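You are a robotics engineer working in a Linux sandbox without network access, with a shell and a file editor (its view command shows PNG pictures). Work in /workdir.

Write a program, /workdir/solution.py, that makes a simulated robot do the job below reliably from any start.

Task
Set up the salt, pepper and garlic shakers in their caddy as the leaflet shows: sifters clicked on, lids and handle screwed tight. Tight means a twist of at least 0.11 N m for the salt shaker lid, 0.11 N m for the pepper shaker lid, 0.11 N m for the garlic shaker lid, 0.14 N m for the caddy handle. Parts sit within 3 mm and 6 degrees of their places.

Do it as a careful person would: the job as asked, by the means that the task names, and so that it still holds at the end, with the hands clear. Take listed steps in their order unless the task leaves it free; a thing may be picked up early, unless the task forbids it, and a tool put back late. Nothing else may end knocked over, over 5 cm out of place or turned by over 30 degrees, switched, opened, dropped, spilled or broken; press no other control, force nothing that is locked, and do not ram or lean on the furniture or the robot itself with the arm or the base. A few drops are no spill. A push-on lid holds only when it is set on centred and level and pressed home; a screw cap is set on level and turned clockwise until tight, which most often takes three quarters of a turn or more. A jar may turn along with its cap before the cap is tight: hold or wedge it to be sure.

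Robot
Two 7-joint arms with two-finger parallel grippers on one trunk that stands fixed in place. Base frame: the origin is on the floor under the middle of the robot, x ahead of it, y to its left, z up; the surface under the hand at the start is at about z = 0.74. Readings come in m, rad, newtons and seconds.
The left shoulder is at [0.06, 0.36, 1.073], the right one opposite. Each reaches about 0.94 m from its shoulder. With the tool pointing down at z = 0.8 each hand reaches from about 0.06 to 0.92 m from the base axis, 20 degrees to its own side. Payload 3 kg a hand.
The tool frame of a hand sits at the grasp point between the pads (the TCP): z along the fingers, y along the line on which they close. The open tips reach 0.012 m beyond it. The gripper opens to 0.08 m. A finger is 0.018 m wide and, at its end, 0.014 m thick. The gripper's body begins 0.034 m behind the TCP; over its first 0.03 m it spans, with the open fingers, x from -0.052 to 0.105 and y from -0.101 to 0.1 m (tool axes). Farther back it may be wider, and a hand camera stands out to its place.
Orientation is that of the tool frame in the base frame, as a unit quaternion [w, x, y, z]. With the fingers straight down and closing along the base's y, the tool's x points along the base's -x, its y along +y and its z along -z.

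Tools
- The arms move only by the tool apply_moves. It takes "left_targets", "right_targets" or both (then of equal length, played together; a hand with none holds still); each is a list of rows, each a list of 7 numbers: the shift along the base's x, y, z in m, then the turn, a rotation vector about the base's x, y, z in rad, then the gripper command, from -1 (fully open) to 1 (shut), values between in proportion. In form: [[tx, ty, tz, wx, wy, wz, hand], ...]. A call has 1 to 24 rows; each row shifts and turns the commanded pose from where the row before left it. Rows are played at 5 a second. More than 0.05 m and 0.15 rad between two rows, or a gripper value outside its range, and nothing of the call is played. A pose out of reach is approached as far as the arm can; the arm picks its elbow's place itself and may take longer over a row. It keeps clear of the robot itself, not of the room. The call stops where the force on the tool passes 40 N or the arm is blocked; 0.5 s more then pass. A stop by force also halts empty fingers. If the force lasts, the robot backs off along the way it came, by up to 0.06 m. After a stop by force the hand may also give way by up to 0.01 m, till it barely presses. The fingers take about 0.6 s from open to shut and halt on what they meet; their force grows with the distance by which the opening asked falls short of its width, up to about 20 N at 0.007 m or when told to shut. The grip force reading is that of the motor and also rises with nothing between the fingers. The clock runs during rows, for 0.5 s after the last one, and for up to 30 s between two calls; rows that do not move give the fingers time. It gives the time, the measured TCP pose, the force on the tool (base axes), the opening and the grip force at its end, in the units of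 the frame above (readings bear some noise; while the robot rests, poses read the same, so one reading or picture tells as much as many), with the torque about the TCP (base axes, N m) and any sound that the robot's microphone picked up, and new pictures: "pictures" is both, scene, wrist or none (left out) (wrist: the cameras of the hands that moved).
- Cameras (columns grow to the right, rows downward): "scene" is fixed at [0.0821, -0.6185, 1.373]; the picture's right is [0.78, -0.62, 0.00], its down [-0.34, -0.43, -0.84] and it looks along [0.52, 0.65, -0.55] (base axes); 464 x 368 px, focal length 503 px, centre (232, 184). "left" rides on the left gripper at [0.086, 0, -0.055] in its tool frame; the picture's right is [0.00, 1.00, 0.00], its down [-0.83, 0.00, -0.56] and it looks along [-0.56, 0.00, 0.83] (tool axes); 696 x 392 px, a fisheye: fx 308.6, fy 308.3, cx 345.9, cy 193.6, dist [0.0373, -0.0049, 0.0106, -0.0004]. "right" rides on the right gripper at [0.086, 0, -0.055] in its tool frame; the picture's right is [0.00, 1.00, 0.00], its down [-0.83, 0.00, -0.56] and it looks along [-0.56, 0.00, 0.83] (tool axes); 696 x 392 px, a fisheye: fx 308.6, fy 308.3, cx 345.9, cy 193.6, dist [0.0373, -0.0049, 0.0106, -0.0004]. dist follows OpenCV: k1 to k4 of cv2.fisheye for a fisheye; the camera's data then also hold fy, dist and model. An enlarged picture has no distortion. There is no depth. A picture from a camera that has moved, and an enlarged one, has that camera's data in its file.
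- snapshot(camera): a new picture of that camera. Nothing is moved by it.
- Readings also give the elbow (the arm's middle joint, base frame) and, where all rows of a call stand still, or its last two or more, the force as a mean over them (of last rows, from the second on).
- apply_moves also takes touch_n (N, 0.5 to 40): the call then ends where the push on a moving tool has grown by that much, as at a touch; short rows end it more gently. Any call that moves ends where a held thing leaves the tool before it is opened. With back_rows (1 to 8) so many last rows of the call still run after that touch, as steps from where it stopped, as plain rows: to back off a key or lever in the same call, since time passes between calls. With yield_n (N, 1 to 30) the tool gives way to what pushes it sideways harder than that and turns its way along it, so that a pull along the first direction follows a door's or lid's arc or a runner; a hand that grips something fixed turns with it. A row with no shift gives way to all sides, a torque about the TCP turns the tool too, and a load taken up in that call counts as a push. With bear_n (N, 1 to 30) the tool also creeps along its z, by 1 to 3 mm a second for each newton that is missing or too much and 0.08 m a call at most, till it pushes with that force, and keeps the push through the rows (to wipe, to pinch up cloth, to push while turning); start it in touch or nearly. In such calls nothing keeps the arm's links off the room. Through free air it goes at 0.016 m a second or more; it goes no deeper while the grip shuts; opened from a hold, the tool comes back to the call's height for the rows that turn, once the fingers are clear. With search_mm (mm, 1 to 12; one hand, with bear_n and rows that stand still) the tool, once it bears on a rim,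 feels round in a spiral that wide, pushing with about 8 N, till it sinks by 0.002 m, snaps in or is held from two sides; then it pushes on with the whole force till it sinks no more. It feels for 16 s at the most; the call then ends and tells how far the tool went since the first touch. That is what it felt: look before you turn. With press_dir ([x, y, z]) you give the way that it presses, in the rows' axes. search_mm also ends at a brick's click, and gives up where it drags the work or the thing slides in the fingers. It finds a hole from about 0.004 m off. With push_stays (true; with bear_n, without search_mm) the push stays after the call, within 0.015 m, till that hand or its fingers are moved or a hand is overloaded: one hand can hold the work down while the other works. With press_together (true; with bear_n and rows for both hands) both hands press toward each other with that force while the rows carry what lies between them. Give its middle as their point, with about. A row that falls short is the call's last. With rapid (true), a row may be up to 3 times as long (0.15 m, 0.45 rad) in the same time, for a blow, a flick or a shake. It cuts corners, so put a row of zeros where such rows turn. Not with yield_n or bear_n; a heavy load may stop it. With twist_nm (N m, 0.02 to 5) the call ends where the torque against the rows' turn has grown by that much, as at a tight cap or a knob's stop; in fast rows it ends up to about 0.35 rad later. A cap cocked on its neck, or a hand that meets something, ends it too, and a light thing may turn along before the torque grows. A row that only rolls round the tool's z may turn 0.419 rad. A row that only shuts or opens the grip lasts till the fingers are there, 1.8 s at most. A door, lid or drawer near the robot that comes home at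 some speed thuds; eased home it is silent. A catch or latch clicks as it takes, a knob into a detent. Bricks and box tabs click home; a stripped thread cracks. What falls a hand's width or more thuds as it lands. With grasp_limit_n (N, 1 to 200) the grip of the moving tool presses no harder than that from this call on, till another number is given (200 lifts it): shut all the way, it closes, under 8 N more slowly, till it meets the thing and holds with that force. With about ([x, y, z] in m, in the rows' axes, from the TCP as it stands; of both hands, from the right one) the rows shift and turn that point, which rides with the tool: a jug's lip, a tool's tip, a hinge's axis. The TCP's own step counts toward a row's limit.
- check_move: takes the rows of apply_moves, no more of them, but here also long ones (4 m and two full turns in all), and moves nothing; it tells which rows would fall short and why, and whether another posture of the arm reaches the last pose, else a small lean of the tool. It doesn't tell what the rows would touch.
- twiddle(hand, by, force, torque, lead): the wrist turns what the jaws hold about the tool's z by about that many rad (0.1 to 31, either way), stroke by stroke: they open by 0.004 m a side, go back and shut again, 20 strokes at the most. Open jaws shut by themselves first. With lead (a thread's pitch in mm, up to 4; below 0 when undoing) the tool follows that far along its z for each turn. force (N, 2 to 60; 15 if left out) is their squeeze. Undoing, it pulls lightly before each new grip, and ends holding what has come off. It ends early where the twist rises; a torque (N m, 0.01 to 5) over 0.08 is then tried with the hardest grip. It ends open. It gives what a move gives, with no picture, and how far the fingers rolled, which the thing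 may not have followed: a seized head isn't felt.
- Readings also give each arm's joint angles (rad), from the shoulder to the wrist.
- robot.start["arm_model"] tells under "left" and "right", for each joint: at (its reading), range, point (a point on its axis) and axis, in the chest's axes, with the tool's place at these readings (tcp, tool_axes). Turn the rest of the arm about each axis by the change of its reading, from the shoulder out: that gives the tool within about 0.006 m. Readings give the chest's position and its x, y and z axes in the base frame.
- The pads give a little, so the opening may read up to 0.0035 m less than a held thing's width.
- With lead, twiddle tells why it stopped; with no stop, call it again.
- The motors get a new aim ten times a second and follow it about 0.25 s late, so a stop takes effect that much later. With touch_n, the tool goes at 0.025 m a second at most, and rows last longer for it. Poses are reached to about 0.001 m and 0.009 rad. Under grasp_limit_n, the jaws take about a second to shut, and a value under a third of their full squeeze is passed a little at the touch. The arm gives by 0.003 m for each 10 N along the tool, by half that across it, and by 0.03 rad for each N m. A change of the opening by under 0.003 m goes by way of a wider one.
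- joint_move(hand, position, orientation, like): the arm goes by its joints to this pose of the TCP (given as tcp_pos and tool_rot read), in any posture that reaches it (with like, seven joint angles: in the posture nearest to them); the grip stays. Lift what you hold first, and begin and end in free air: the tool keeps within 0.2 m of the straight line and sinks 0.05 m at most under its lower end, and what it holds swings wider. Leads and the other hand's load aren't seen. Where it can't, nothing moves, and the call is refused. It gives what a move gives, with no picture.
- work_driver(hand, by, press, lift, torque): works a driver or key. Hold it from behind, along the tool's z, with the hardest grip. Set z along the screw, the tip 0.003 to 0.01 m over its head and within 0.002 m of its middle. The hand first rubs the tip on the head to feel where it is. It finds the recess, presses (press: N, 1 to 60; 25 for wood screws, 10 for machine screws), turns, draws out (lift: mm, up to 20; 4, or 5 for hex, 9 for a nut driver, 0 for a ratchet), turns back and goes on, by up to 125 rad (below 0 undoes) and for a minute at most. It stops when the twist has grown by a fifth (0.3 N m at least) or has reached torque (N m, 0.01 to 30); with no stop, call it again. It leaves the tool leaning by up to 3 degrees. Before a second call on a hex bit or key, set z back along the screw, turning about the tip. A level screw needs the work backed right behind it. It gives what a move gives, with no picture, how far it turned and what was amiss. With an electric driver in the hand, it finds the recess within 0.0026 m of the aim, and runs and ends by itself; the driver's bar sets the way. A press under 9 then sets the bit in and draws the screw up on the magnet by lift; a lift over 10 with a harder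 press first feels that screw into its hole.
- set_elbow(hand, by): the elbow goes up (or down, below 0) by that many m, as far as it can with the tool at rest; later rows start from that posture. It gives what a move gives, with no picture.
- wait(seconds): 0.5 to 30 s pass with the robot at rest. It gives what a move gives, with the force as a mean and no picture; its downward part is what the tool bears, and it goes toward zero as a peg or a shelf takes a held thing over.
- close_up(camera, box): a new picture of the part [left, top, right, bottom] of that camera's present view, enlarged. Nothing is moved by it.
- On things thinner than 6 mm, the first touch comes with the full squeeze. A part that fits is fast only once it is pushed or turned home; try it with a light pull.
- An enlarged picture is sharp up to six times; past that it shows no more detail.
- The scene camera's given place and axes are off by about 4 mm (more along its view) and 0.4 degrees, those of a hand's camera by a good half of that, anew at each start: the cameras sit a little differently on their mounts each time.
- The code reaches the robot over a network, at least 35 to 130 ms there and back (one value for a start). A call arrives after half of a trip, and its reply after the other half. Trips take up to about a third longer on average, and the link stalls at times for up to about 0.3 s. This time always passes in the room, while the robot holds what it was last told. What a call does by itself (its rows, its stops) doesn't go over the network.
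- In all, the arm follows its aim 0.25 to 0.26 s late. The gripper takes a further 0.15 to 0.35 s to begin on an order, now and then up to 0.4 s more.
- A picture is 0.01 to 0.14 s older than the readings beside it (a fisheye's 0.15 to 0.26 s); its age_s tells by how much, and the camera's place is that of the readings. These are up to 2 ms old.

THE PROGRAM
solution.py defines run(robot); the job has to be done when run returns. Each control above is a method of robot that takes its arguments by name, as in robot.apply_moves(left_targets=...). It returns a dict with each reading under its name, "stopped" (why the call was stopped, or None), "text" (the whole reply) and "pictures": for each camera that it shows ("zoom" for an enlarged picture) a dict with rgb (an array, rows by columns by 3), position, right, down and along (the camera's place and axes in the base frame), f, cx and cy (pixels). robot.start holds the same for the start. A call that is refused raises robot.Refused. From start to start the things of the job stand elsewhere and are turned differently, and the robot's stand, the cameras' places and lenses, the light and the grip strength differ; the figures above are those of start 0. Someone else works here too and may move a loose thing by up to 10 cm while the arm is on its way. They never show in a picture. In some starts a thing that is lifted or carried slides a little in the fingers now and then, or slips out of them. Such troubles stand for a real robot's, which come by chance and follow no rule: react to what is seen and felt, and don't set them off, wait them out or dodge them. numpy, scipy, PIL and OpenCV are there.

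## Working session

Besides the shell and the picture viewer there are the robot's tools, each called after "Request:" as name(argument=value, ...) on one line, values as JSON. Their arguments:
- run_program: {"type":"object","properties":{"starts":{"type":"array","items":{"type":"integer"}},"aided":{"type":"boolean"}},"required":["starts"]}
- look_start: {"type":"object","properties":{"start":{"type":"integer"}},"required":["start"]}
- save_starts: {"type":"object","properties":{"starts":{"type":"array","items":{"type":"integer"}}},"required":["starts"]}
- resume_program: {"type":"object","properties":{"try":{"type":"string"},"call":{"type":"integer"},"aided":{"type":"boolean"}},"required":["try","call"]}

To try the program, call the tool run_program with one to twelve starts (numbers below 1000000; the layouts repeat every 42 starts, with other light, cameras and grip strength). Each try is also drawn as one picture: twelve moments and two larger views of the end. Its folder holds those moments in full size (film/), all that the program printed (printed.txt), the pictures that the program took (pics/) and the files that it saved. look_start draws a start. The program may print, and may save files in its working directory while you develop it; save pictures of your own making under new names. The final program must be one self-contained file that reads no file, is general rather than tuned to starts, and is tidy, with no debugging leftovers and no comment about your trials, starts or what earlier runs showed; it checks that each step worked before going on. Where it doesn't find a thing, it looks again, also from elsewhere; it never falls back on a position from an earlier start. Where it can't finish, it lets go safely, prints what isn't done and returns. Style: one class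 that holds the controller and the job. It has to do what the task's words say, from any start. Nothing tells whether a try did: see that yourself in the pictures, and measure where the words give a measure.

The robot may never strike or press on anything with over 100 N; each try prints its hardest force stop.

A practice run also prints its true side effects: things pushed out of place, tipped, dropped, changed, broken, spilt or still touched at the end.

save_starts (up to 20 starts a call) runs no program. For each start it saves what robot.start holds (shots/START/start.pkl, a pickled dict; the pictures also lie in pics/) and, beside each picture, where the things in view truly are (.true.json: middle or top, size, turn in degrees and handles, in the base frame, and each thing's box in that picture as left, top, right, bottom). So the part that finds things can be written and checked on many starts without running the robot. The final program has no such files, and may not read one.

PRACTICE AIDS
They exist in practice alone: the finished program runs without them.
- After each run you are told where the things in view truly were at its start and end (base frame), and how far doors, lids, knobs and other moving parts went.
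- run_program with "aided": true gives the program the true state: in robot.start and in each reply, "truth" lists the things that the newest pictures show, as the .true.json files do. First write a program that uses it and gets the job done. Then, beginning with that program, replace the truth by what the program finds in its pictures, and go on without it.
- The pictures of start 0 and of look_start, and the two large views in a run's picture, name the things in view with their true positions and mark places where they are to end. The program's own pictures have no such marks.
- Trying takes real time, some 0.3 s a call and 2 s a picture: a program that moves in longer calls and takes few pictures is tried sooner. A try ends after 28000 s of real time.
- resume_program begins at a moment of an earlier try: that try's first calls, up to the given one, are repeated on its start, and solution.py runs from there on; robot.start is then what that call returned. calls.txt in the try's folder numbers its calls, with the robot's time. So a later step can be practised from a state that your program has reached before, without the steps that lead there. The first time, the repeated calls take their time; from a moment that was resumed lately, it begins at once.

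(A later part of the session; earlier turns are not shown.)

Request:
run_program(starts=[148,127,129,132,134,138,141,147], aided=true)

```text
start 148: the program ran to its end; ended at 1131 s after 419 calls; force stops 0; side effects: none; picture: runs/031_start148/film.png
truly, at the start (base frame, m): iron caddy middle [0.68, 0.09, 0.762], turned -94.0 degrees; salt shaker middle [0.781, 0.305, 0.795], turned 128.0 degrees; pepper shaker middle [0.814, 0.156, 0.763], turned 5.0 degrees; garlic shaker middle [0.543, 0.179, 0.786], turned 174.0 degrees; salt sifter middle [0.556, -0.04, 0.745], turned -54.0 degrees; salt shaker lid middle [0.578, -0.216, 0.761], turned -175.0 degrees; pepper sifter middle [0.622, -0.158, 0.754], turned 98.0 degrees; pepper shaker lid middle [0.774, 0.102, 0.753], turned 5.0 degrees; garlic sifter middle [0.818, 0.009, 0.745], turned -125.0 degrees; garlic shaker lid middle [0.746, -0.184, 0.762], turned -122.0 degrees; caddy handle middle [0.748, -0.302, 0.801], turned -154.0 degrees; shaker jar board middle [0.726, 0.288, 0.759], turned -90.0 degrees; shaker lid board middle [0.72, -0.147, 0.759], turned -90.0 degrees; orange t-shirt middle [0.826, -0.383, 0.772], its own corners (two of the hem, then the upper outer ends) [[0.819, -0.304, 0.741], [0.828, -0.376, 0.741], [0.726, -0.431, 0.741], [0.901, -0.328, 0.741]], the middle of its top edge [0.802, -0.467, 0.745], 20% lying open; seasoning leaflet middle [0.975, 0.092, 0.873], turned -89.0 degrees; teal towel middle [0.784, 0.503, 0.765], its own corners [[0.908, 0.478, 0.744], [0.811, 0.512, 0.741], [0.658, 0.552, 0.741], [0.808, 0.578, 0.741]], 19% lying open
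truly, at the end (base frame, m): iron caddy middle [0.68, 0.09, 0.762], turned -94.0 degrees; salt shaker middle [0.676, 0.163, 0.797], turned 85.0 degrees; pepper shaker middle [0.671, 0.091, 0.797], turned 175.0 degrees; garlic shaker middle [0.665, 0.019, 0.797], turned 177.0 degrees; salt shaker lid middle [0.676, 0.163, 0.836], turned -111.0 degrees; pepper shaker lid middle [0.671, 0.091, 0.836], turned 42.0 degrees; garlic shaker lid middle [0.665, 0.019, 0.836], turned 61.0 degrees; caddy handle middle [0.731, 0.086, 0.832], turned -106.0 degrees
The shakers are in the caddy, the sifters are on, and the lids and the handle are tight.

start 127: the program ran to its end; ended at 902 s after 394 calls; force stops 0; side effects: none; picture: runs/031_start127/film.png
truly, at the start (base frame, m): iron caddy middle [0.633, 0.038, 0.762], turned -91.0 degrees; salt shaker middle [0.66, 0.392, 0.763], turned -167.0 degrees; pepper shaker middle [0.757, 0.203, 0.795], turned 157.0 degrees; garlic shaker middle [0.509, 0.05, 0.786], turned -83.0 degrees; salt sifter middle [0.755, -0.068, 0.745], turned 9.0 degrees; salt shaker lid middle [0.752, -0.238, 0.762], turned 84.0 degrees; pepper sifter middle [0.747, 0.093, 0.745], turned 75.0 degrees; pepper shaker lid middle [0.568, -0.245, 0.762], turned 145.0 degrees; garlic sifter middle [0.522, -0.06, 0.745], turned 105.0 degrees; garlic shaker lid middle [0.833, -0.238, 0.753], turned 149.0 degrees; caddy handle middle [0.622, -0.372, 0.754], turned 177.0 degrees; shaker lid board middle [0.67, -0.197, 0.759], turned -90.0 degrees; orange t-shirt middle [0.776, -0.433, 0.772], its own corners (two of the hem, then the upper outer ends) [[0.769, -0.354, 0.741], [0.778, -0.426, 0.741], [0.676, -0.481, 0.741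], [0.851, -0.378, 0.741]], the middle of its top edge [0.752, -0.517, 0.745], 20% lying open; shaker jar board middle [0.671, 0.245, 0.759], turned -95.0 degrees
truly, at the end (base frame, m): iron caddy middle [0.633, 0.038, 0.762], turned -91.0 degrees; salt shaker middle [0.624, 0.111, 0.797], turned -1.0 degrees; pepper shaker middle [0.625, 0.037, 0.797], turned 89.0 degrees; garlic shaker middle [0.621, -0.035, 0.797], turned -1.0 degrees; salt sifter middle [0.624, 0.111, 0.84], turned -6.0 degrees; salt shaker lid middle [0.752, -0.238, 0.762], turned 84.0 degrees; pepper sifter middle [0.04, 0.177, 0.063], turned 15.0 degrees; pepper shaker lid middle [0.568, -0.245, 0.762], turned 145.0 degrees; garlic sifter middle [0.522, -0.06, 0.745], turned 105.0 degrees; garlic shaker lid middle [0.833, -0.238, 0.753], turned 149.0 degrees; caddy handle middle [0.622, -0.372, 0.754], turned 177.0 degrees
Not done: pepper sifter, garlic sifter, salt shaker lid, pepper shaker lid, garlic shaker lid, caddy handle. Last setback: there is no way to grasp the pepper sifter.

start 129: the program ran to its end; ended at 1495 s after 591 calls; force stops 0; side effects: none; picture: runs/031_start129/film.png
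truly, at the start (base frame, m): iron caddy middle [0.636, 0.05, 0.762], turned -91.0 degrees; salt shaker middle [0.474, 0.136, 0.786], turned 129.0 degrees; pepper shaker middle [0.762, 0.287, 0.795], turned 108.0 degrees; garlic shaker middle [0.489, 0.271, 0.786], turned 78.0 degrees; salt sifter middle [0.629, -0.289, 0.754], turned -90.0 degrees; salt shaker lid middle [0.551, -0.27, 0.762], turned 94.0 degrees; pepper sifter middle [0.659, -0.138, 0.754], turned -56.0 degrees; pepper shaker lid middle [0.517, -0.042, 0.753], turned -18.0 degrees; garlic sifter middle [0.509, 0.051, 0.745], turned 23.0 degrees; garlic shaker lid middle [0.771, -0.082, 0.759], turned -16.0 degrees; caddy handle middle [0.39, -0.192, 0.801], turned -150.0 degrees; shaker jar board middle [0.684, 0.245, 0.759], turned -92.0 degrees; orange t-shirt middle [0.776, -0.433, 0.772], its own corners (two of the hem, then the upper outer ends) [[0.769, -0.354, 0.741], [0.778, -0.426, 0.741], [0.676, -0.482, 0.741], [0.851, -0.378, 0.741]], the middle of its top edge [0.751, -0.517, 0.745], 20% lying open; shaker lid board middle [0.67, -0.197, 0.759], turned -90.0 degrees; teal towel middle [0.735, 0.452, 0.765], its own corners [[0.858, 0.428, 0.744], [0.762, 0.462, 0.741], [0.608, 0.502, 0.741], [0.758, 0.528, 0.741]], 19% lying open
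truly, at the end (base frame, m): iron caddy middle [0.636, 0.05, 0.762], turned -91.0 degrees; salt shaker middle [0.629, 0.123, 0.797], turned 89.0 degrees; pepper shaker middle [0.628, 0.049, 0.797], turned -1.0 degrees; garlic shaker middle [0.626, -0.022, 0.797], turned -1.0 degrees; salt sifter middle [0.629, 0.123, 0.84], turned 56.0 degrees; salt shaker lid middle [0.551, -0.27, 0.762], turned 94.0 degrees; pepper sifter middle [0.639, 0.011, 0.798], turned -20.0 degrees; pepper shaker lid middle [0.517, -0.042, 0.753], turned -18.0 degrees; garlic sifter middle [0.508, 0.051, 0.745], turned 23.0 degrees; garlic shaker lid middle [0.771, -0.082, 0.759], turned -16.0 degrees; caddy handle middle [0.39, -0.192, 0.801], turned -150.0 degrees
Not done: pepper sifter, garlic sifter, salt shaker lid, pepper shaker lid, garlic shaker lid, caddy handle. Last setback: there is no way to grasp the pepper sifter.

start 132: the program ran to its end; ended at 937 s after 363 calls; force stops 0; side effects: none; picture: runs/031_start132/film.png
truly, at the start (base frame, m): iron caddy middle [0.64, -0.011, 0.762], turned 88.0 degrees; salt shaker middle [0.535, 0.186, 0.795], turned -42.0 degrees; pepper shaker middle [0.738, 0.23, 0.795], turned 78.0 degrees; garlic shaker middle [0.502, 0.032, 0.786], turned 27.0 degrees; salt sifter middle [0.588, -0.387, 0.745], turned 64.0 degrees; salt shaker lid middle [0.618, -0.28, 0.762], turned 149.0 degrees; pepper sifter middle [0.769, -0.262, 0.754], turned 165.0 degrees; pepper shaker lid middle [0.415, -0.277, 0.753], turned 3.0 degrees; garlic sifter middle [0.756, 0.065, 0.745], turned -113.0 degrees; garlic shaker lid middle [0.463, -0.212, 0.753], turned -7.0 degrees; caddy handle middle [0.718, -0.163,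 0.81], turned -177.0 degrees; shaker jar board middle [0.652, 0.189, 0.759], turned -91.0 degrees; shaker lid board middle [0.67, -0.247, 0.759], turned -90.0 degrees; teal towel middle [0.735, 0.402, 0.765], its own corners [[0.858, 0.378, 0.744], [0.762, 0.412, 0.741], [0.608, 0.452, 0.741], [0.758, 0.478, 0.741]], 19% lying open; orange t-shirt middle [0.776, -0.483, 0.772], its own corners (two of the hem, then the upper outer ends) [[0.769, -0.404, 0.741], [0.778, -0.476, 0.741], [0.676, -0.532, 0.741], [0.851, -0.428, 0.741]], the middle of its top edge [0.751, -0.567, 0.745], 20% lying open
truly, at the end (base frame, m): iron caddy middle [0.64, -0.011, 0.762], turned 89.0 degrees; salt shaker middle [0.648, -0.084, 0.797], turned -91.0 degrees; pepper shaker middle [0.649, -0.011, 0.797], turned 88.0 degrees; garlic shaker middle [0.651, 0.061, 0.797], turned 179.0 degrees; salt shaker lid middle [0.648, -0.084, 0.836], turned 61.0 degrees; pepper shaker lid middle [0.649, -0.011, 0.836], turned -176.0 degrees; garlic shaker lid middle [0.651, 0.061, 0.836], turned -25.0 degrees; caddy handle middle [0.589, -0.01, 0.832], turned -176.0 degrees
The shakers are in the caddy, the sifters are on, and the lids and the handle are tight.

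start 134: the program ran to its end; ended at 1224 s after 425 calls; force stops 0; side effects: none; picture: runs/031_start134/film.png
truly, at the start (base frame, m): iron caddy middle [0.68, 0.075, 0.762], turned -90.0 degrees; salt shaker middle [0.817, 0.174, 0.786], turned 131.0 degrees; pepper shaker middle [0.664, 0.265, 0.795], turned -19.0 degrees; garlic shaker middle [0.548, 0.162, 0.786], turned -92.0 degrees; salt sifter middle [0.725, -0.238, 0.754], turned 147.0 degrees; salt shaker lid middle [0.654, -0.197, 0.762], turned -147.0 degrees; pepper sifter middle [0.568, 0.029, 0.745], turned 119.0 degrees; pepper shaker lid middle [0.524, -0.138, 0.753], turned -76.0 degrees; garlic sifter middle [0.819, 0.043, 0.745], turned 116.0 degrees; garlic shaker lid middle [0.726, -0.104, 0.762], turned -75.0 degrees; caddy handle middle [0.806, -0.058, 0.81], turned 20.0 degrees; shaker lid board middle [0.72, -0.147, 0.759], turned -90.0 degrees; orange t-shirt middle [0.826, -0.383, 0.772], its own corners (two of the hem, then the upper outer ends) [[0.819, -0.304, 0.741], [0.828, -0.376, 0.741], [0.726, -0.432, 0.741], [0.901, -0.328, 0.741]], the middle of its top edge [0.801, -0.467, 0.745], 20% lying open; shaker jar board middle [0.72, 0.29, 0.759], turned -90.0 degrees
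truly, at the end (base frame, m): iron caddy middle [0.68, 0.075, 0.762], turned -90.0 degrees; salt shaker middle [0.671, 0.147, 0.797], turned -1.0 degrees; pepper shaker middle [0.671, 0.074, 0.797], turned 0.0 degrees; garlic shaker middle [0.67, 0.002, 0.797], turned -179.0 degrees; salt shaker lid middle [0.671, 0.147, 0.836], turned 33.0 degrees; pepper shaker lid middle [0.671, 0.074, 0.836], turned -114.0 degrees; garlic shaker lid middle [0.67, 0.002, 0.836], turned 149.0 degrees; caddy handle middle [0.731, 0.075, 0.832], turned 20.0 degrees
The shakers are in the caddy, the sifters are on, and the lids and the handle are tight.

start 138: the program ran to its end; ended at 1331 s after 582 calls; force stops 0; side effects: none; picture: runs/031_start138/film.png
truly, at the start (base frame, m): iron caddy middle [0.63, 0.075, 0.762], turned -90.0 degrees; salt shaker middle [0.558, 0.298, 0.795], turned -157.0 degrees; pepper shaker middle [0.778, 0.149, 0.786], turned -82.0 degrees; garlic shaker middle [0.599, 0.443, 0.763], turned 96.0 degrees; salt sifter middle [0.74, -0.021, 0.745], turned -75.0 degrees; salt shaker lid middle [0.499, 0.04, 0.753], turned 175.0 degrees; pepper sifter middle [0.471, 0.161, 0.745], turned 127.0 degrees; pepper shaker lid middle [0.719, -0.18, 0.762], turned 162.0 degrees; garlic sifter middle [0.751, 0.055, 0.745], turned -84.0 degrees; garlic shaker lid middle [0.521, -0.197, 0.759], turned -136.0 degrees; caddy handle middle [0.684, -0.095, 0.81], turned 158.0 degrees; shaker lid board middle [0.666, -0.148, 0.759], turned -90.0 degrees; orange t-shirt middle [0.776, -0.383, 0.772], its own corners (two of the hem, then the upper outer ends) [[0.769, -0.304, 0.741], [0.778, -0.376, 0.741], [0.676, -0.431, 0.741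], [0.851, -0.328, 0.741]], the middle of its top edge [0.752, -0.467, 0.745], 20% lying open; shaker jar board middle [0.67, 0.29, 0.759], turned -90.0 degrees; teal towel middle [0.734, 0.503, 0.765], its own corners [[0.858, 0.478, 0.744], [0.761, 0.512, 0.741], [0.608, 0.552, 0.741], [0.758, 0.578, 0.741]], 19% lying open
truly, at the end (base frame, m): iron caddy middle [0.63, 0.075, 0.762], turned -90.0 degrees; salt shaker middle [0.622, 0.147, 0.797], turned 180.0 degrees; pepper shaker middle [0.62, 0.074, 0.797], turned 180.0 degrees; garlic shaker middle [0.621, 0.003, 0.797], turned 89.0 degrees; salt shaker lid middle [0.622, 0.147, 0.836], turned 63.0 degrees; pepper sifter middle [0.62, 0.074, 0.84], turned 100.0 degrees; pepper shaker lid middle [0.62, 0.074, 0.836], turned -16.0 degrees; garlic sifter middle [0.621, 0.003, 0.84], turned -116.0 degrees; garlic shaker lid middle [0.621, 0.003, 0.836], turned 113.0 degrees; caddy handle middle [0.681, 0.075, 0.832], turned 159.0 degrees
The shakers are in the caddy, the sifters are on, and the lids and the handle are tight.

start 141: the program ran to its end; ended at 944 s after 364 calls; force stops 0; side effects: none; picture: runs/031_start141/film.png
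truly, at the start (base frame, m): iron caddy middle [0.556, 0.062, 0.762], turned 176.0 degrees; salt shaker middle [0.609, 0.221, 0.795], turned 118.0 degrees; pepper shaker middle [0.489, 0.196, 0.786], turned 172.0 degrees; garlic shaker middle [0.388, 0.256, 0.786], turned 175.0 degrees; salt sifter middle [0.774, -0.037, 0.745], turned -68.0 degrees; salt shaker lid middle [0.689, -0.263, 0.762], turned -3.0 degrees; pepper sifter middle [0.474, -0.195, 0.745], turned 3.0 degrees; pepper shaker lid middle [0.727, 0.095, 0.753], turned 81.0 degrees; garlic sifter middle [0.628, -0.09, 0.752], turned 14.0 degrees; garlic shaker lid middle [0.533, -0.107, 0.759], turned -8.0 degrees; caddy handle middle [0.668, -0.186, 0.81], turned -109.0 degrees; shaker jar board middle [0.673, 0.234, 0.759], turned -92.0 degrees; shaker lid board middle [0.67, -0.197, 0.759], turned -90.0 degrees; teal towel middle [0.734, 0.453, 0.765], its own corners [[0.858, 0.428, 0.744], [0.761, 0.462, 0.741], [0.608, 0.502, 0.741], [0.758, 0.528, 0.741]], 19% lying open; orange t-shirt middle [0.776, -0.433, 0.772], its own corners (two of the hem, then the upper outer ends) [[0.769, -0.354, 0.741], [0.778, -0.426, 0.741], [0.676, -0.481, 0.741], [0.851, -0.378, 0.741]], the middle of its top edge [0.752, -0.517, 0.745], 20% lying open
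truly, at the end (base frame, m): iron caddy middle [0.556, 0.062, 0.762], turned 176.0 degrees; salt shaker middle [0.628, 0.065, 0.797], turned -4.0 degrees; pepper shaker middle [0.557, 0.07, 0.797], turned -5.0 degrees; garlic shaker middle [0.484, 0.076, 0.797], turned -4.0 degrees; salt shaker lid middle [0.628, 0.065, 0.836], turned -165.0 degrees; pepper shaker lid middle [0.557, 0.07, 0.836], turned -109.0 degrees; garlic shaker lid middle [0.484, 0.076, 0.836], turned -174.0 degrees; caddy handle middle [0.552, 0.011, 0.832], turned -101.0 degrees
The shakers are in the caddy, the sifters are on, and the lids and the handle are tight.

start 147: the program ran to its end; ended at 1236 s after 480 calls; force stops 0; side effects: shaker garlic was dropped, not set down; shaker pepper was dropped, not set down; caddy handle was dropped, not set down; picture: runs/031_start147/film.png
truly, at the start (base frame, m): iron caddy middle [0.549, 0.055, 0.762], turned 11.0 degrees; salt shaker middle [0.754, 0.055, 0.786], turned 162.0 degrees; pepper shaker middle [0.589, 0.26, 0.795], turned 5.0 degrees; garlic shaker middle [0.771, 0.131, 0.786], turned -147.0 degrees; salt sifter middle [0.564, -0.215, 0.754], turned -73.0 degrees; salt shaker lid middle [0.769, -0.277, 0.762], turned -4.0 degrees; pepper sifter middle [0.737, -0.135, 0.754], turned 84.0 degrees; pepper shaker lid middle [0.518, -0.148, 0.758], turned -96.0 degrees; garlic sifter middle [0.623, -0.124, 0.754], turned 28.0 degrees; garlic shaker lid middle [0.761, -0.203, 0.762], turned 44.0 degrees; caddy handle middle [0.629, -0.262, 0.81], turned -32.0 degrees; shaker jar board middle [0.655, 0.247, 0.759], turned -92.0 degrees; shaker lid board middle [0.67, -0.197, 0.759], turned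 -90.0 degrees; teal towel middle [0.734, 0.453, 0.765], its own corners [[0.858, 0.428, 0.744], [0.761, 0.462, 0.741], [0.608, 0.502, 0.741], [0.758, 0.528, 0.741]], 19% lying open; orange t-shirt middle [0.776, -0.433, 0.772], its own corners (two of the hem, then the upper outer ends) [[0.769, -0.354, 0.741], [0.778, -0.426, 0.741], [0.676, -0.481, 0.741], [0.851, -0.378, 0.741]], the middle of its top edge [0.752, -0.517, 0.745], 20% lying open; seasoning leaflet middle [0.934, 0.035, 0.873], turned -93.0 degrees
truly, at the end (base frame, m): iron caddy middle [0.549, 0.056, 0.762], turned 11.0 degrees; salt shaker middle [0.48, 0.033, 0.797], turned 11.0 degrees; pepper shaker middle [0.55, 0.046, 0.797], turned 9.0 degrees; garlic shaker middle [0.621, 0.061, 0.797], turned -168.0 degrees; salt sifter middle [0.48, 0.033, 0.84], turned -22.0 degrees; salt shaker lid middle [0.48, 0.033, 0.836], turned -88.0 degrees; pepper shaker lid middle [0.55, 0.046, 0.836], turned 84.0 degrees; garlic shaker lid middle [0.621, 0.061, 0.836], turned -137.0 degrees; caddy handle middle [0.539, 0.106, 0.832], turned -30.0 degrees
The shakers are in the caddy, the sifters are on, and the lids and the handle are tight.
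```

```bash
cd /workdir && ls && cat build.sh && wc -l src/* && cat dev/sum.sh && dev/sum.sh 031 200 25
```

```text
build.sh
dev
pics
runs
shots
solution.py
src
src_old
start0
v
#!/bin/bash
# build.sh [final | extra files...]
cd /workdir
if [ "$1" = final ]; then cat src/p*.py > solution.py; else cat src/p*.py dev/trace.py "$@" > solution.py; fi
python -c "import ast;ast.parse(open('solution.py').read())" && wc -l solution.py
  178 src/p1_geometry.py
  292 src/p2_vision.py
  291 src/p3_survey.py
  121 src/p4_arm.py
  867 src/p5_job.py
 1749 total
#!/bin/bash
# sum.sh runprefix : setbacks, moves of other parts
for d in /workdir/runs/$1_start*; do echo "== $(basename $d) $(tail -1 $d/log.txt) lowers-failed $(grep -c 'lower False' $d/log.txt) $(tail -1 $d/printed.txt | cut -c1-40)"; grep '^!!\|^\*\*\|Trace\|short by' $d/log.txt | cut -c1-${2:-170} | head -${3:-14}; done
== 031_start127 end 901.5 cpu 303 wall 1887 elbow 0.53 0.48 lowers-failed 0 Not done: pepper sifter, garlic sifter, 
!! #21 [65] note: the salt shaker slipped out of the fingers best 0.00
!! DROP garlic shaker at (615.0 -29.2 941.8) 20/23
!! #92 [180] note: the garlic shaker slipped out of the fingers best 0.00
!! #101 [198] inspect: the garlic shaker is not where it was best 0.08
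!! #103 [202] inspect: the garlic shaker is not where it was best 0.06
!! DROP pepper sifter at (676.7 61.0 902.9) 11/16
!! #174 [372] note: the pepper sifter slipped out of the fingers best 0.00
!! #179 [381] inspect: the pepper sifter is not where it was best 0.00
!! #189 [395] approach: there is no way to grasp the pepper sifter best 0.00
!! #193 [417] inspect: the pepper sifter is not where it was best 0.00
!! #203 [431] approach: there is no way to grasp the pepper sifter best 0.00
!! #212 [462] inspect: the pepper sifter is not where it was best 0.00
!! #222 [475] approach: there is no way to grasp the pepper sifter best 0.00
!! #226 [496] inspect: the pepper sifter is not where it was best 0.00
!! #236 [509] approach: there is no way to grasp the pepper sifter best 0.00
!! #245 [542] inspect: the pepper sifter is not where it was best 0.00
!! #255 [556] approach: there is no way to grasp the pepper sifter best 0.00
!! #259 [576] inspect: the pepper sifter is not where it was best 0.00
!! #269 [590] approach: there is no way to grasp the pepper sifter best 0.00
!! #278 [623] inspect: the pepper sifter is not where it was best 0.00
!! #288 [637] approach: there is no way to grasp the pepper sifter best 0.00
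!! #292 [657] inspect: the pepper sifter is not where it was best 0.00
!! #302 [671] approach: there is no way to grasp the pepper sifter best 0.00
!! #311 [702] inspect: the pepper sifter is not where it was best 0.00
!! #321 [716] approach: there is no way to grasp the pepper sifter best 0.00
== 031_start129 end 1494.6 cpu 558 wall 2689 elbow 0.55 0.51 lowers-failed 1 Not done: pepper sifter, garlic sifter, 
!! DROP salt shaker at (494.2 132.7 943.1) 8/17
!! #23 [63] note: the salt shaker slipped out of the fingers best 0.00
!! #28 [71] inspect: the salt shaker is not where it was best 0.13
!! DROP pepper shaker at (647.6 82.9 941.3) 18/22
!! #79 [172] note: the pepper shaker slipped out of the fingers best 0.00
!! DROP garlic shaker at (577.6 82.4 940.8) 18/26
!! #140 [275] note: the garlic shaker slipped out of the fingers best 0.00
!! #146 [290] inspect: the garlic shaker is not where it was best 0.40
!! #151 [301] inspect: the garlic shaker is not where it was best 0.10
   #165 [356] apply_m left p[0.4458, 0.1517, 0.9514] F[-0.1, -0.3, 0.0] M[0.01, -0.02, -0.01] w0.0552  left hand out of reach, approached as far as the arm can: row 7 (row 7: joint 6 at its end (1 is 
!! #165 [356] go: the left hand did not arrive: None best 0.00
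   #170 [375] apply_m left p[0.4449, 0.1554, 0.9546] F[0.7, 1.1, 0.0] M[-0.01, -0.01, 0.0] w0.0552  left hand out of reach, approached as far as the arm can: row 3 (row 3: joint 6 at its end (1 is at 
!! #170 [375] go: the left hand did not arrive: None best 0.00
   #192 [427] apply_m left p[0.379, 0.0741, 0.9532] F[-0.5, 0.3, 0.4] M[0.04, -0.01, 0.0] w0.0548  left hand out of reach, approached as far as the arm can: row 6 (row 6: joint 4, 6 at its end (1 is a
!! #192 [427] go: the left hand did not arrive: None best 0.00
!! DROP salt sifter at (629.2 120.5 901.3) 28/29
!! #246 [533] note: the salt sifter slipped out of the fingers best 0.00
!! #254 [547] inspect: the salt sifter is not where it was best 0.25
!! #274 [634] inspect: the salt sifter is not where it was best 0.68
!! #278 [643] inspect: the salt sifter is not where it was best 0.24
!! DROP pepper sifter at (631.5 32.0 901.8) 15/18
!! #353 [849] note: the pepper sifter slipped out of the fingers best 0.00
!! #361 [865] inspect: the pepper sifter is not where it was best 0.00
!! #371 [880] approach: there is no way to grasp the pepper sifter best 0.00
!! #375 [903] inspect: the pepper sifter is not where it was best 0.00
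== 031_start132 end 936.7 cpu 200 wall 1854 elbow 0.36 0.39 lowers-failed 0 The shakers are in the caddy, the sifter
!! DROP pepper shaker at (696.2 119.2 940.5) 12/21
!! #43 [88] note: the pepper shaker slipped out of the fingers best 0.00
!! DROP garlic shaker at (595.4 48.6 943.4) 12/17
!! #77 [137] note: the garlic shaker slipped out of the fingers best 0.00
!! DROP garlic sifter at (745.9 63.3 901.7) 8/18
!! #178 [334] note: the garlic sifter slipped out of the fingers best 0.00
!! DROP salt shaker lid at (647.6 -82.1 910.3) 20/21
!! #216 [408] note: the salt shaker lid slipped out of the fingers best 0.00
!! DROP garlic shaker lid at (597.5 -17.6 907.2) 19/26
!! #271 [612] note: the garlic shaker lid slipped out of the fingers best 0.00
== 031_start134 end 1223.8 cpu 385 wall 2477 elbow 0.38 0.38 lowers-failed 1 The shakers are in the caddy, the sifter
!! DROP pepper shaker at (669.1 151.9 939.4) 12/18
!! #51 [114] note: the pepper shaker slipped out of the fingers best 0.00
!! #57 [141] inspect: the pepper shaker is not where it was best 0.24
!! #59 [147] inspect: the pepper shaker is not where it was best 0.15
!! DROP garlic shaker at (670.2 2.7 939.6) 20/21
!! #102 [257] note: the garlic shaker slipped out of the fingers best 0.00
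!! DROP pepper sifter at (671.0 74.4 901.0) 20/22
!! #139 [335] note: the pepper sifter slipped out of the fingers best 0.00
!! DROP garlic sifter at (669.7 2.5 901.8) 24/25
!! #167 [394] note: the garlic sifter slipped out of the fingers best 0.00
!! DROP pepper shaker lid at (647.8 41.4 908.6) 18/22
!! #264 [696] note: the pepper shaker lid slipped out of the fingers best 0.00
!! #269 [704] inspect: the pepper shaker lid is not where it was best 0.32
!! DROP garlic shaker lid at (702.7 -60.6 908.5) 12/23
!! #361 [967] note: the garlic shaker lid slipped out of the fingers best 0.00
== 031_start138 end 1331.3 cpu 414 wall 2814 elbow 0.40 0.37 lowers-failed 8 The shakers are in the caddy, the sifter
!! DROP garlic shaker at (419.2 -59.5 918.8) 34/35
!! #62 [122] note: the garlic shaker slipped out of the fingers best 0.00
!! DROP salt shaker lid at (510.0 54.1 909.8) 8/19
!! #180 [346] note: the salt shaker lid slipped out of the fingers best 0.00
!! #185 [353] inspect: the salt shaker lid is not where it was best 0.28
!! #222 [565] approach: the salt shaker lid looks different from each side best 0.94
!! #423 [802] put: the salt shaker lid does not go into its place best 0.74
== 031_start141 end 944.2 cpu 206 wall 1870 elbow 0.57 0.38 lowers-failed 0 The shakers are in the caddy, the sifter
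!! DROP pepper shaker at (559.0 67.8 944.3) 16/17
!! #42 [90] note: the pepper shaker slipped out of the fingers best 0.00
!! #47 [96] inspect: the pepper shaker is not where it was best 0.08
   #64 [159] apply_m left p[0.4635, 0.1222, 0.9138] F[0.6, -0.3, 0.1] M[0.02, -0.01, -0.02] w0.0549  left hand out of reach, approached as far as the arm can: row 2 (row 2: joint 1, 6 at its end (1 is
!! #64 [159] go: the left hand did not arrive: None best 0.00
   #65 [165] apply_m left p[0.4883, 0.1389, 0.9528] F[0.4, -0.4, -0.2] M[0.03, -0.01, -0.02] w0.0549  left hand out of reach, approached as far as the arm can: row 7 (row 7: joint 1 at its end (1 is a
   #66 [166] apply_m left p[0.4905, 0.1415, 0.9536] F[0.0, -0.1, 1.0] M[0.02, 0.01, 0.02] w0.0549  left hand out of reach, approached as far as the arm can: row 1 (row 1: joint 1 at its end (1 is at t
!! DROP garlic shaker at (450.3 130.0 944.8) 24/34
!! #119 [256] note: the garlic shaker slipped out of the fingers best 0.00
!! DROP pepper sifter at (477.4 -177.1 898.3) 8/23
!! #195 [405] note: the pepper sifter slipped out of the fingers best 0.00
!! DROP salt shaker lid at (628.2 65.5 908.1) 23/25
!! #259 [547] note: the salt shaker lid slipped out of the fingers best 0.00
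== 031_start147 end 1236.1 cpu 268 wall 2366 elbow 0.39 0.38 lowers-failed 0 The shakers are in the caddy, the sifter
!! DROP garlic shaker at (769.5 130.4 923.0) 6/18
!! #23 [63] note: the garlic shaker slipped out of the fingers best 0.00
!! DROP pepper shaker at (575.4 179.1 942.1) 11/21
!! #57 [116] note: the pepper shaker slipped out of the fingers best 0.00
!! DROP garlic sifter at (622.4 -13.3 901.2) 12/18
!! #192 [383] note: the garlic sifter slipped out of the fingers best 0.00
!! #203 [407] inspect: the garlic sifter is not where it was best 0.14
!! #213 [422] approach: there is no way to grasp the garlic sifter best 0.00
!! #217 [448] inspect: the garlic sifter is not where it was best 0.12
!! DROP garlic shaker lid at (620.4 59.0 908.4) 22/23
!! #311 [656] note: the garlic shaker lid slipped out of the fingers best 0.00
!! DROP pepper shaker lid at (551.3 45.9 909.1) 18/19
!! #338 [767] note: the pepper shaker lid slipped out of the fingers best 0.00
!! DROP salt shaker lid at (546.5 -37.6 908.6) 23/30
!! #368 [887] note: the salt shaker lid slipped out of the fingers best 0.00
!! #376 [902] inspect: the salt shaker lid is not where it was best 0.22
!! DROP caddy handle at (567.7 -10.2 958.8) 19/27
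!! #447 [1100] note: the caddy handle slipped out of the fingers best 0.00
== 031_start148 end 1131.4 cpu 313 wall 2218 elbow 0.48 0.38 lowers-failed 0 The shakers are in the caddy, the sifter
!! DROP salt shaker at (722.4 225.6 941.9) 11/17
!! #23 [62] note: the salt shaker slipped out of the fingers best 0.00
!! DROP pepper shaker at (721.2 127.7 919.6) 12/27
** #56 moved pepper shaker lid [0.774, 0.102, 0.753] -> [0.78, -0.023, 0.753] tilt 0->0 (last seen #55)
!! #57 [133] note: the pepper shaker slipped out of the fingers best 0.00
!! DROP salt sifter at (677.8 164.0 899.3) 22/23
!! #148 [327] note: the salt sifter slipped out of the fingers best 0.00
!! DROP pepper sifter at (644.5 -41.7 901.3) 12/21
!! #172 [372] note: the pepper sifter slipped out of the fingers best 0.00
!! DROP pepper shaker lid at (678.8 82.2 910.8) 20/23
!! #269 [656] note: the pepper shaker lid slipped out of the fingers best 0.00
!! #274 [664] inspect: the pepper shaker lid is not where it was best 0.18
!! #352 [903] grasp: the fingers did not close on the garlic shaker lid best 0.00
```

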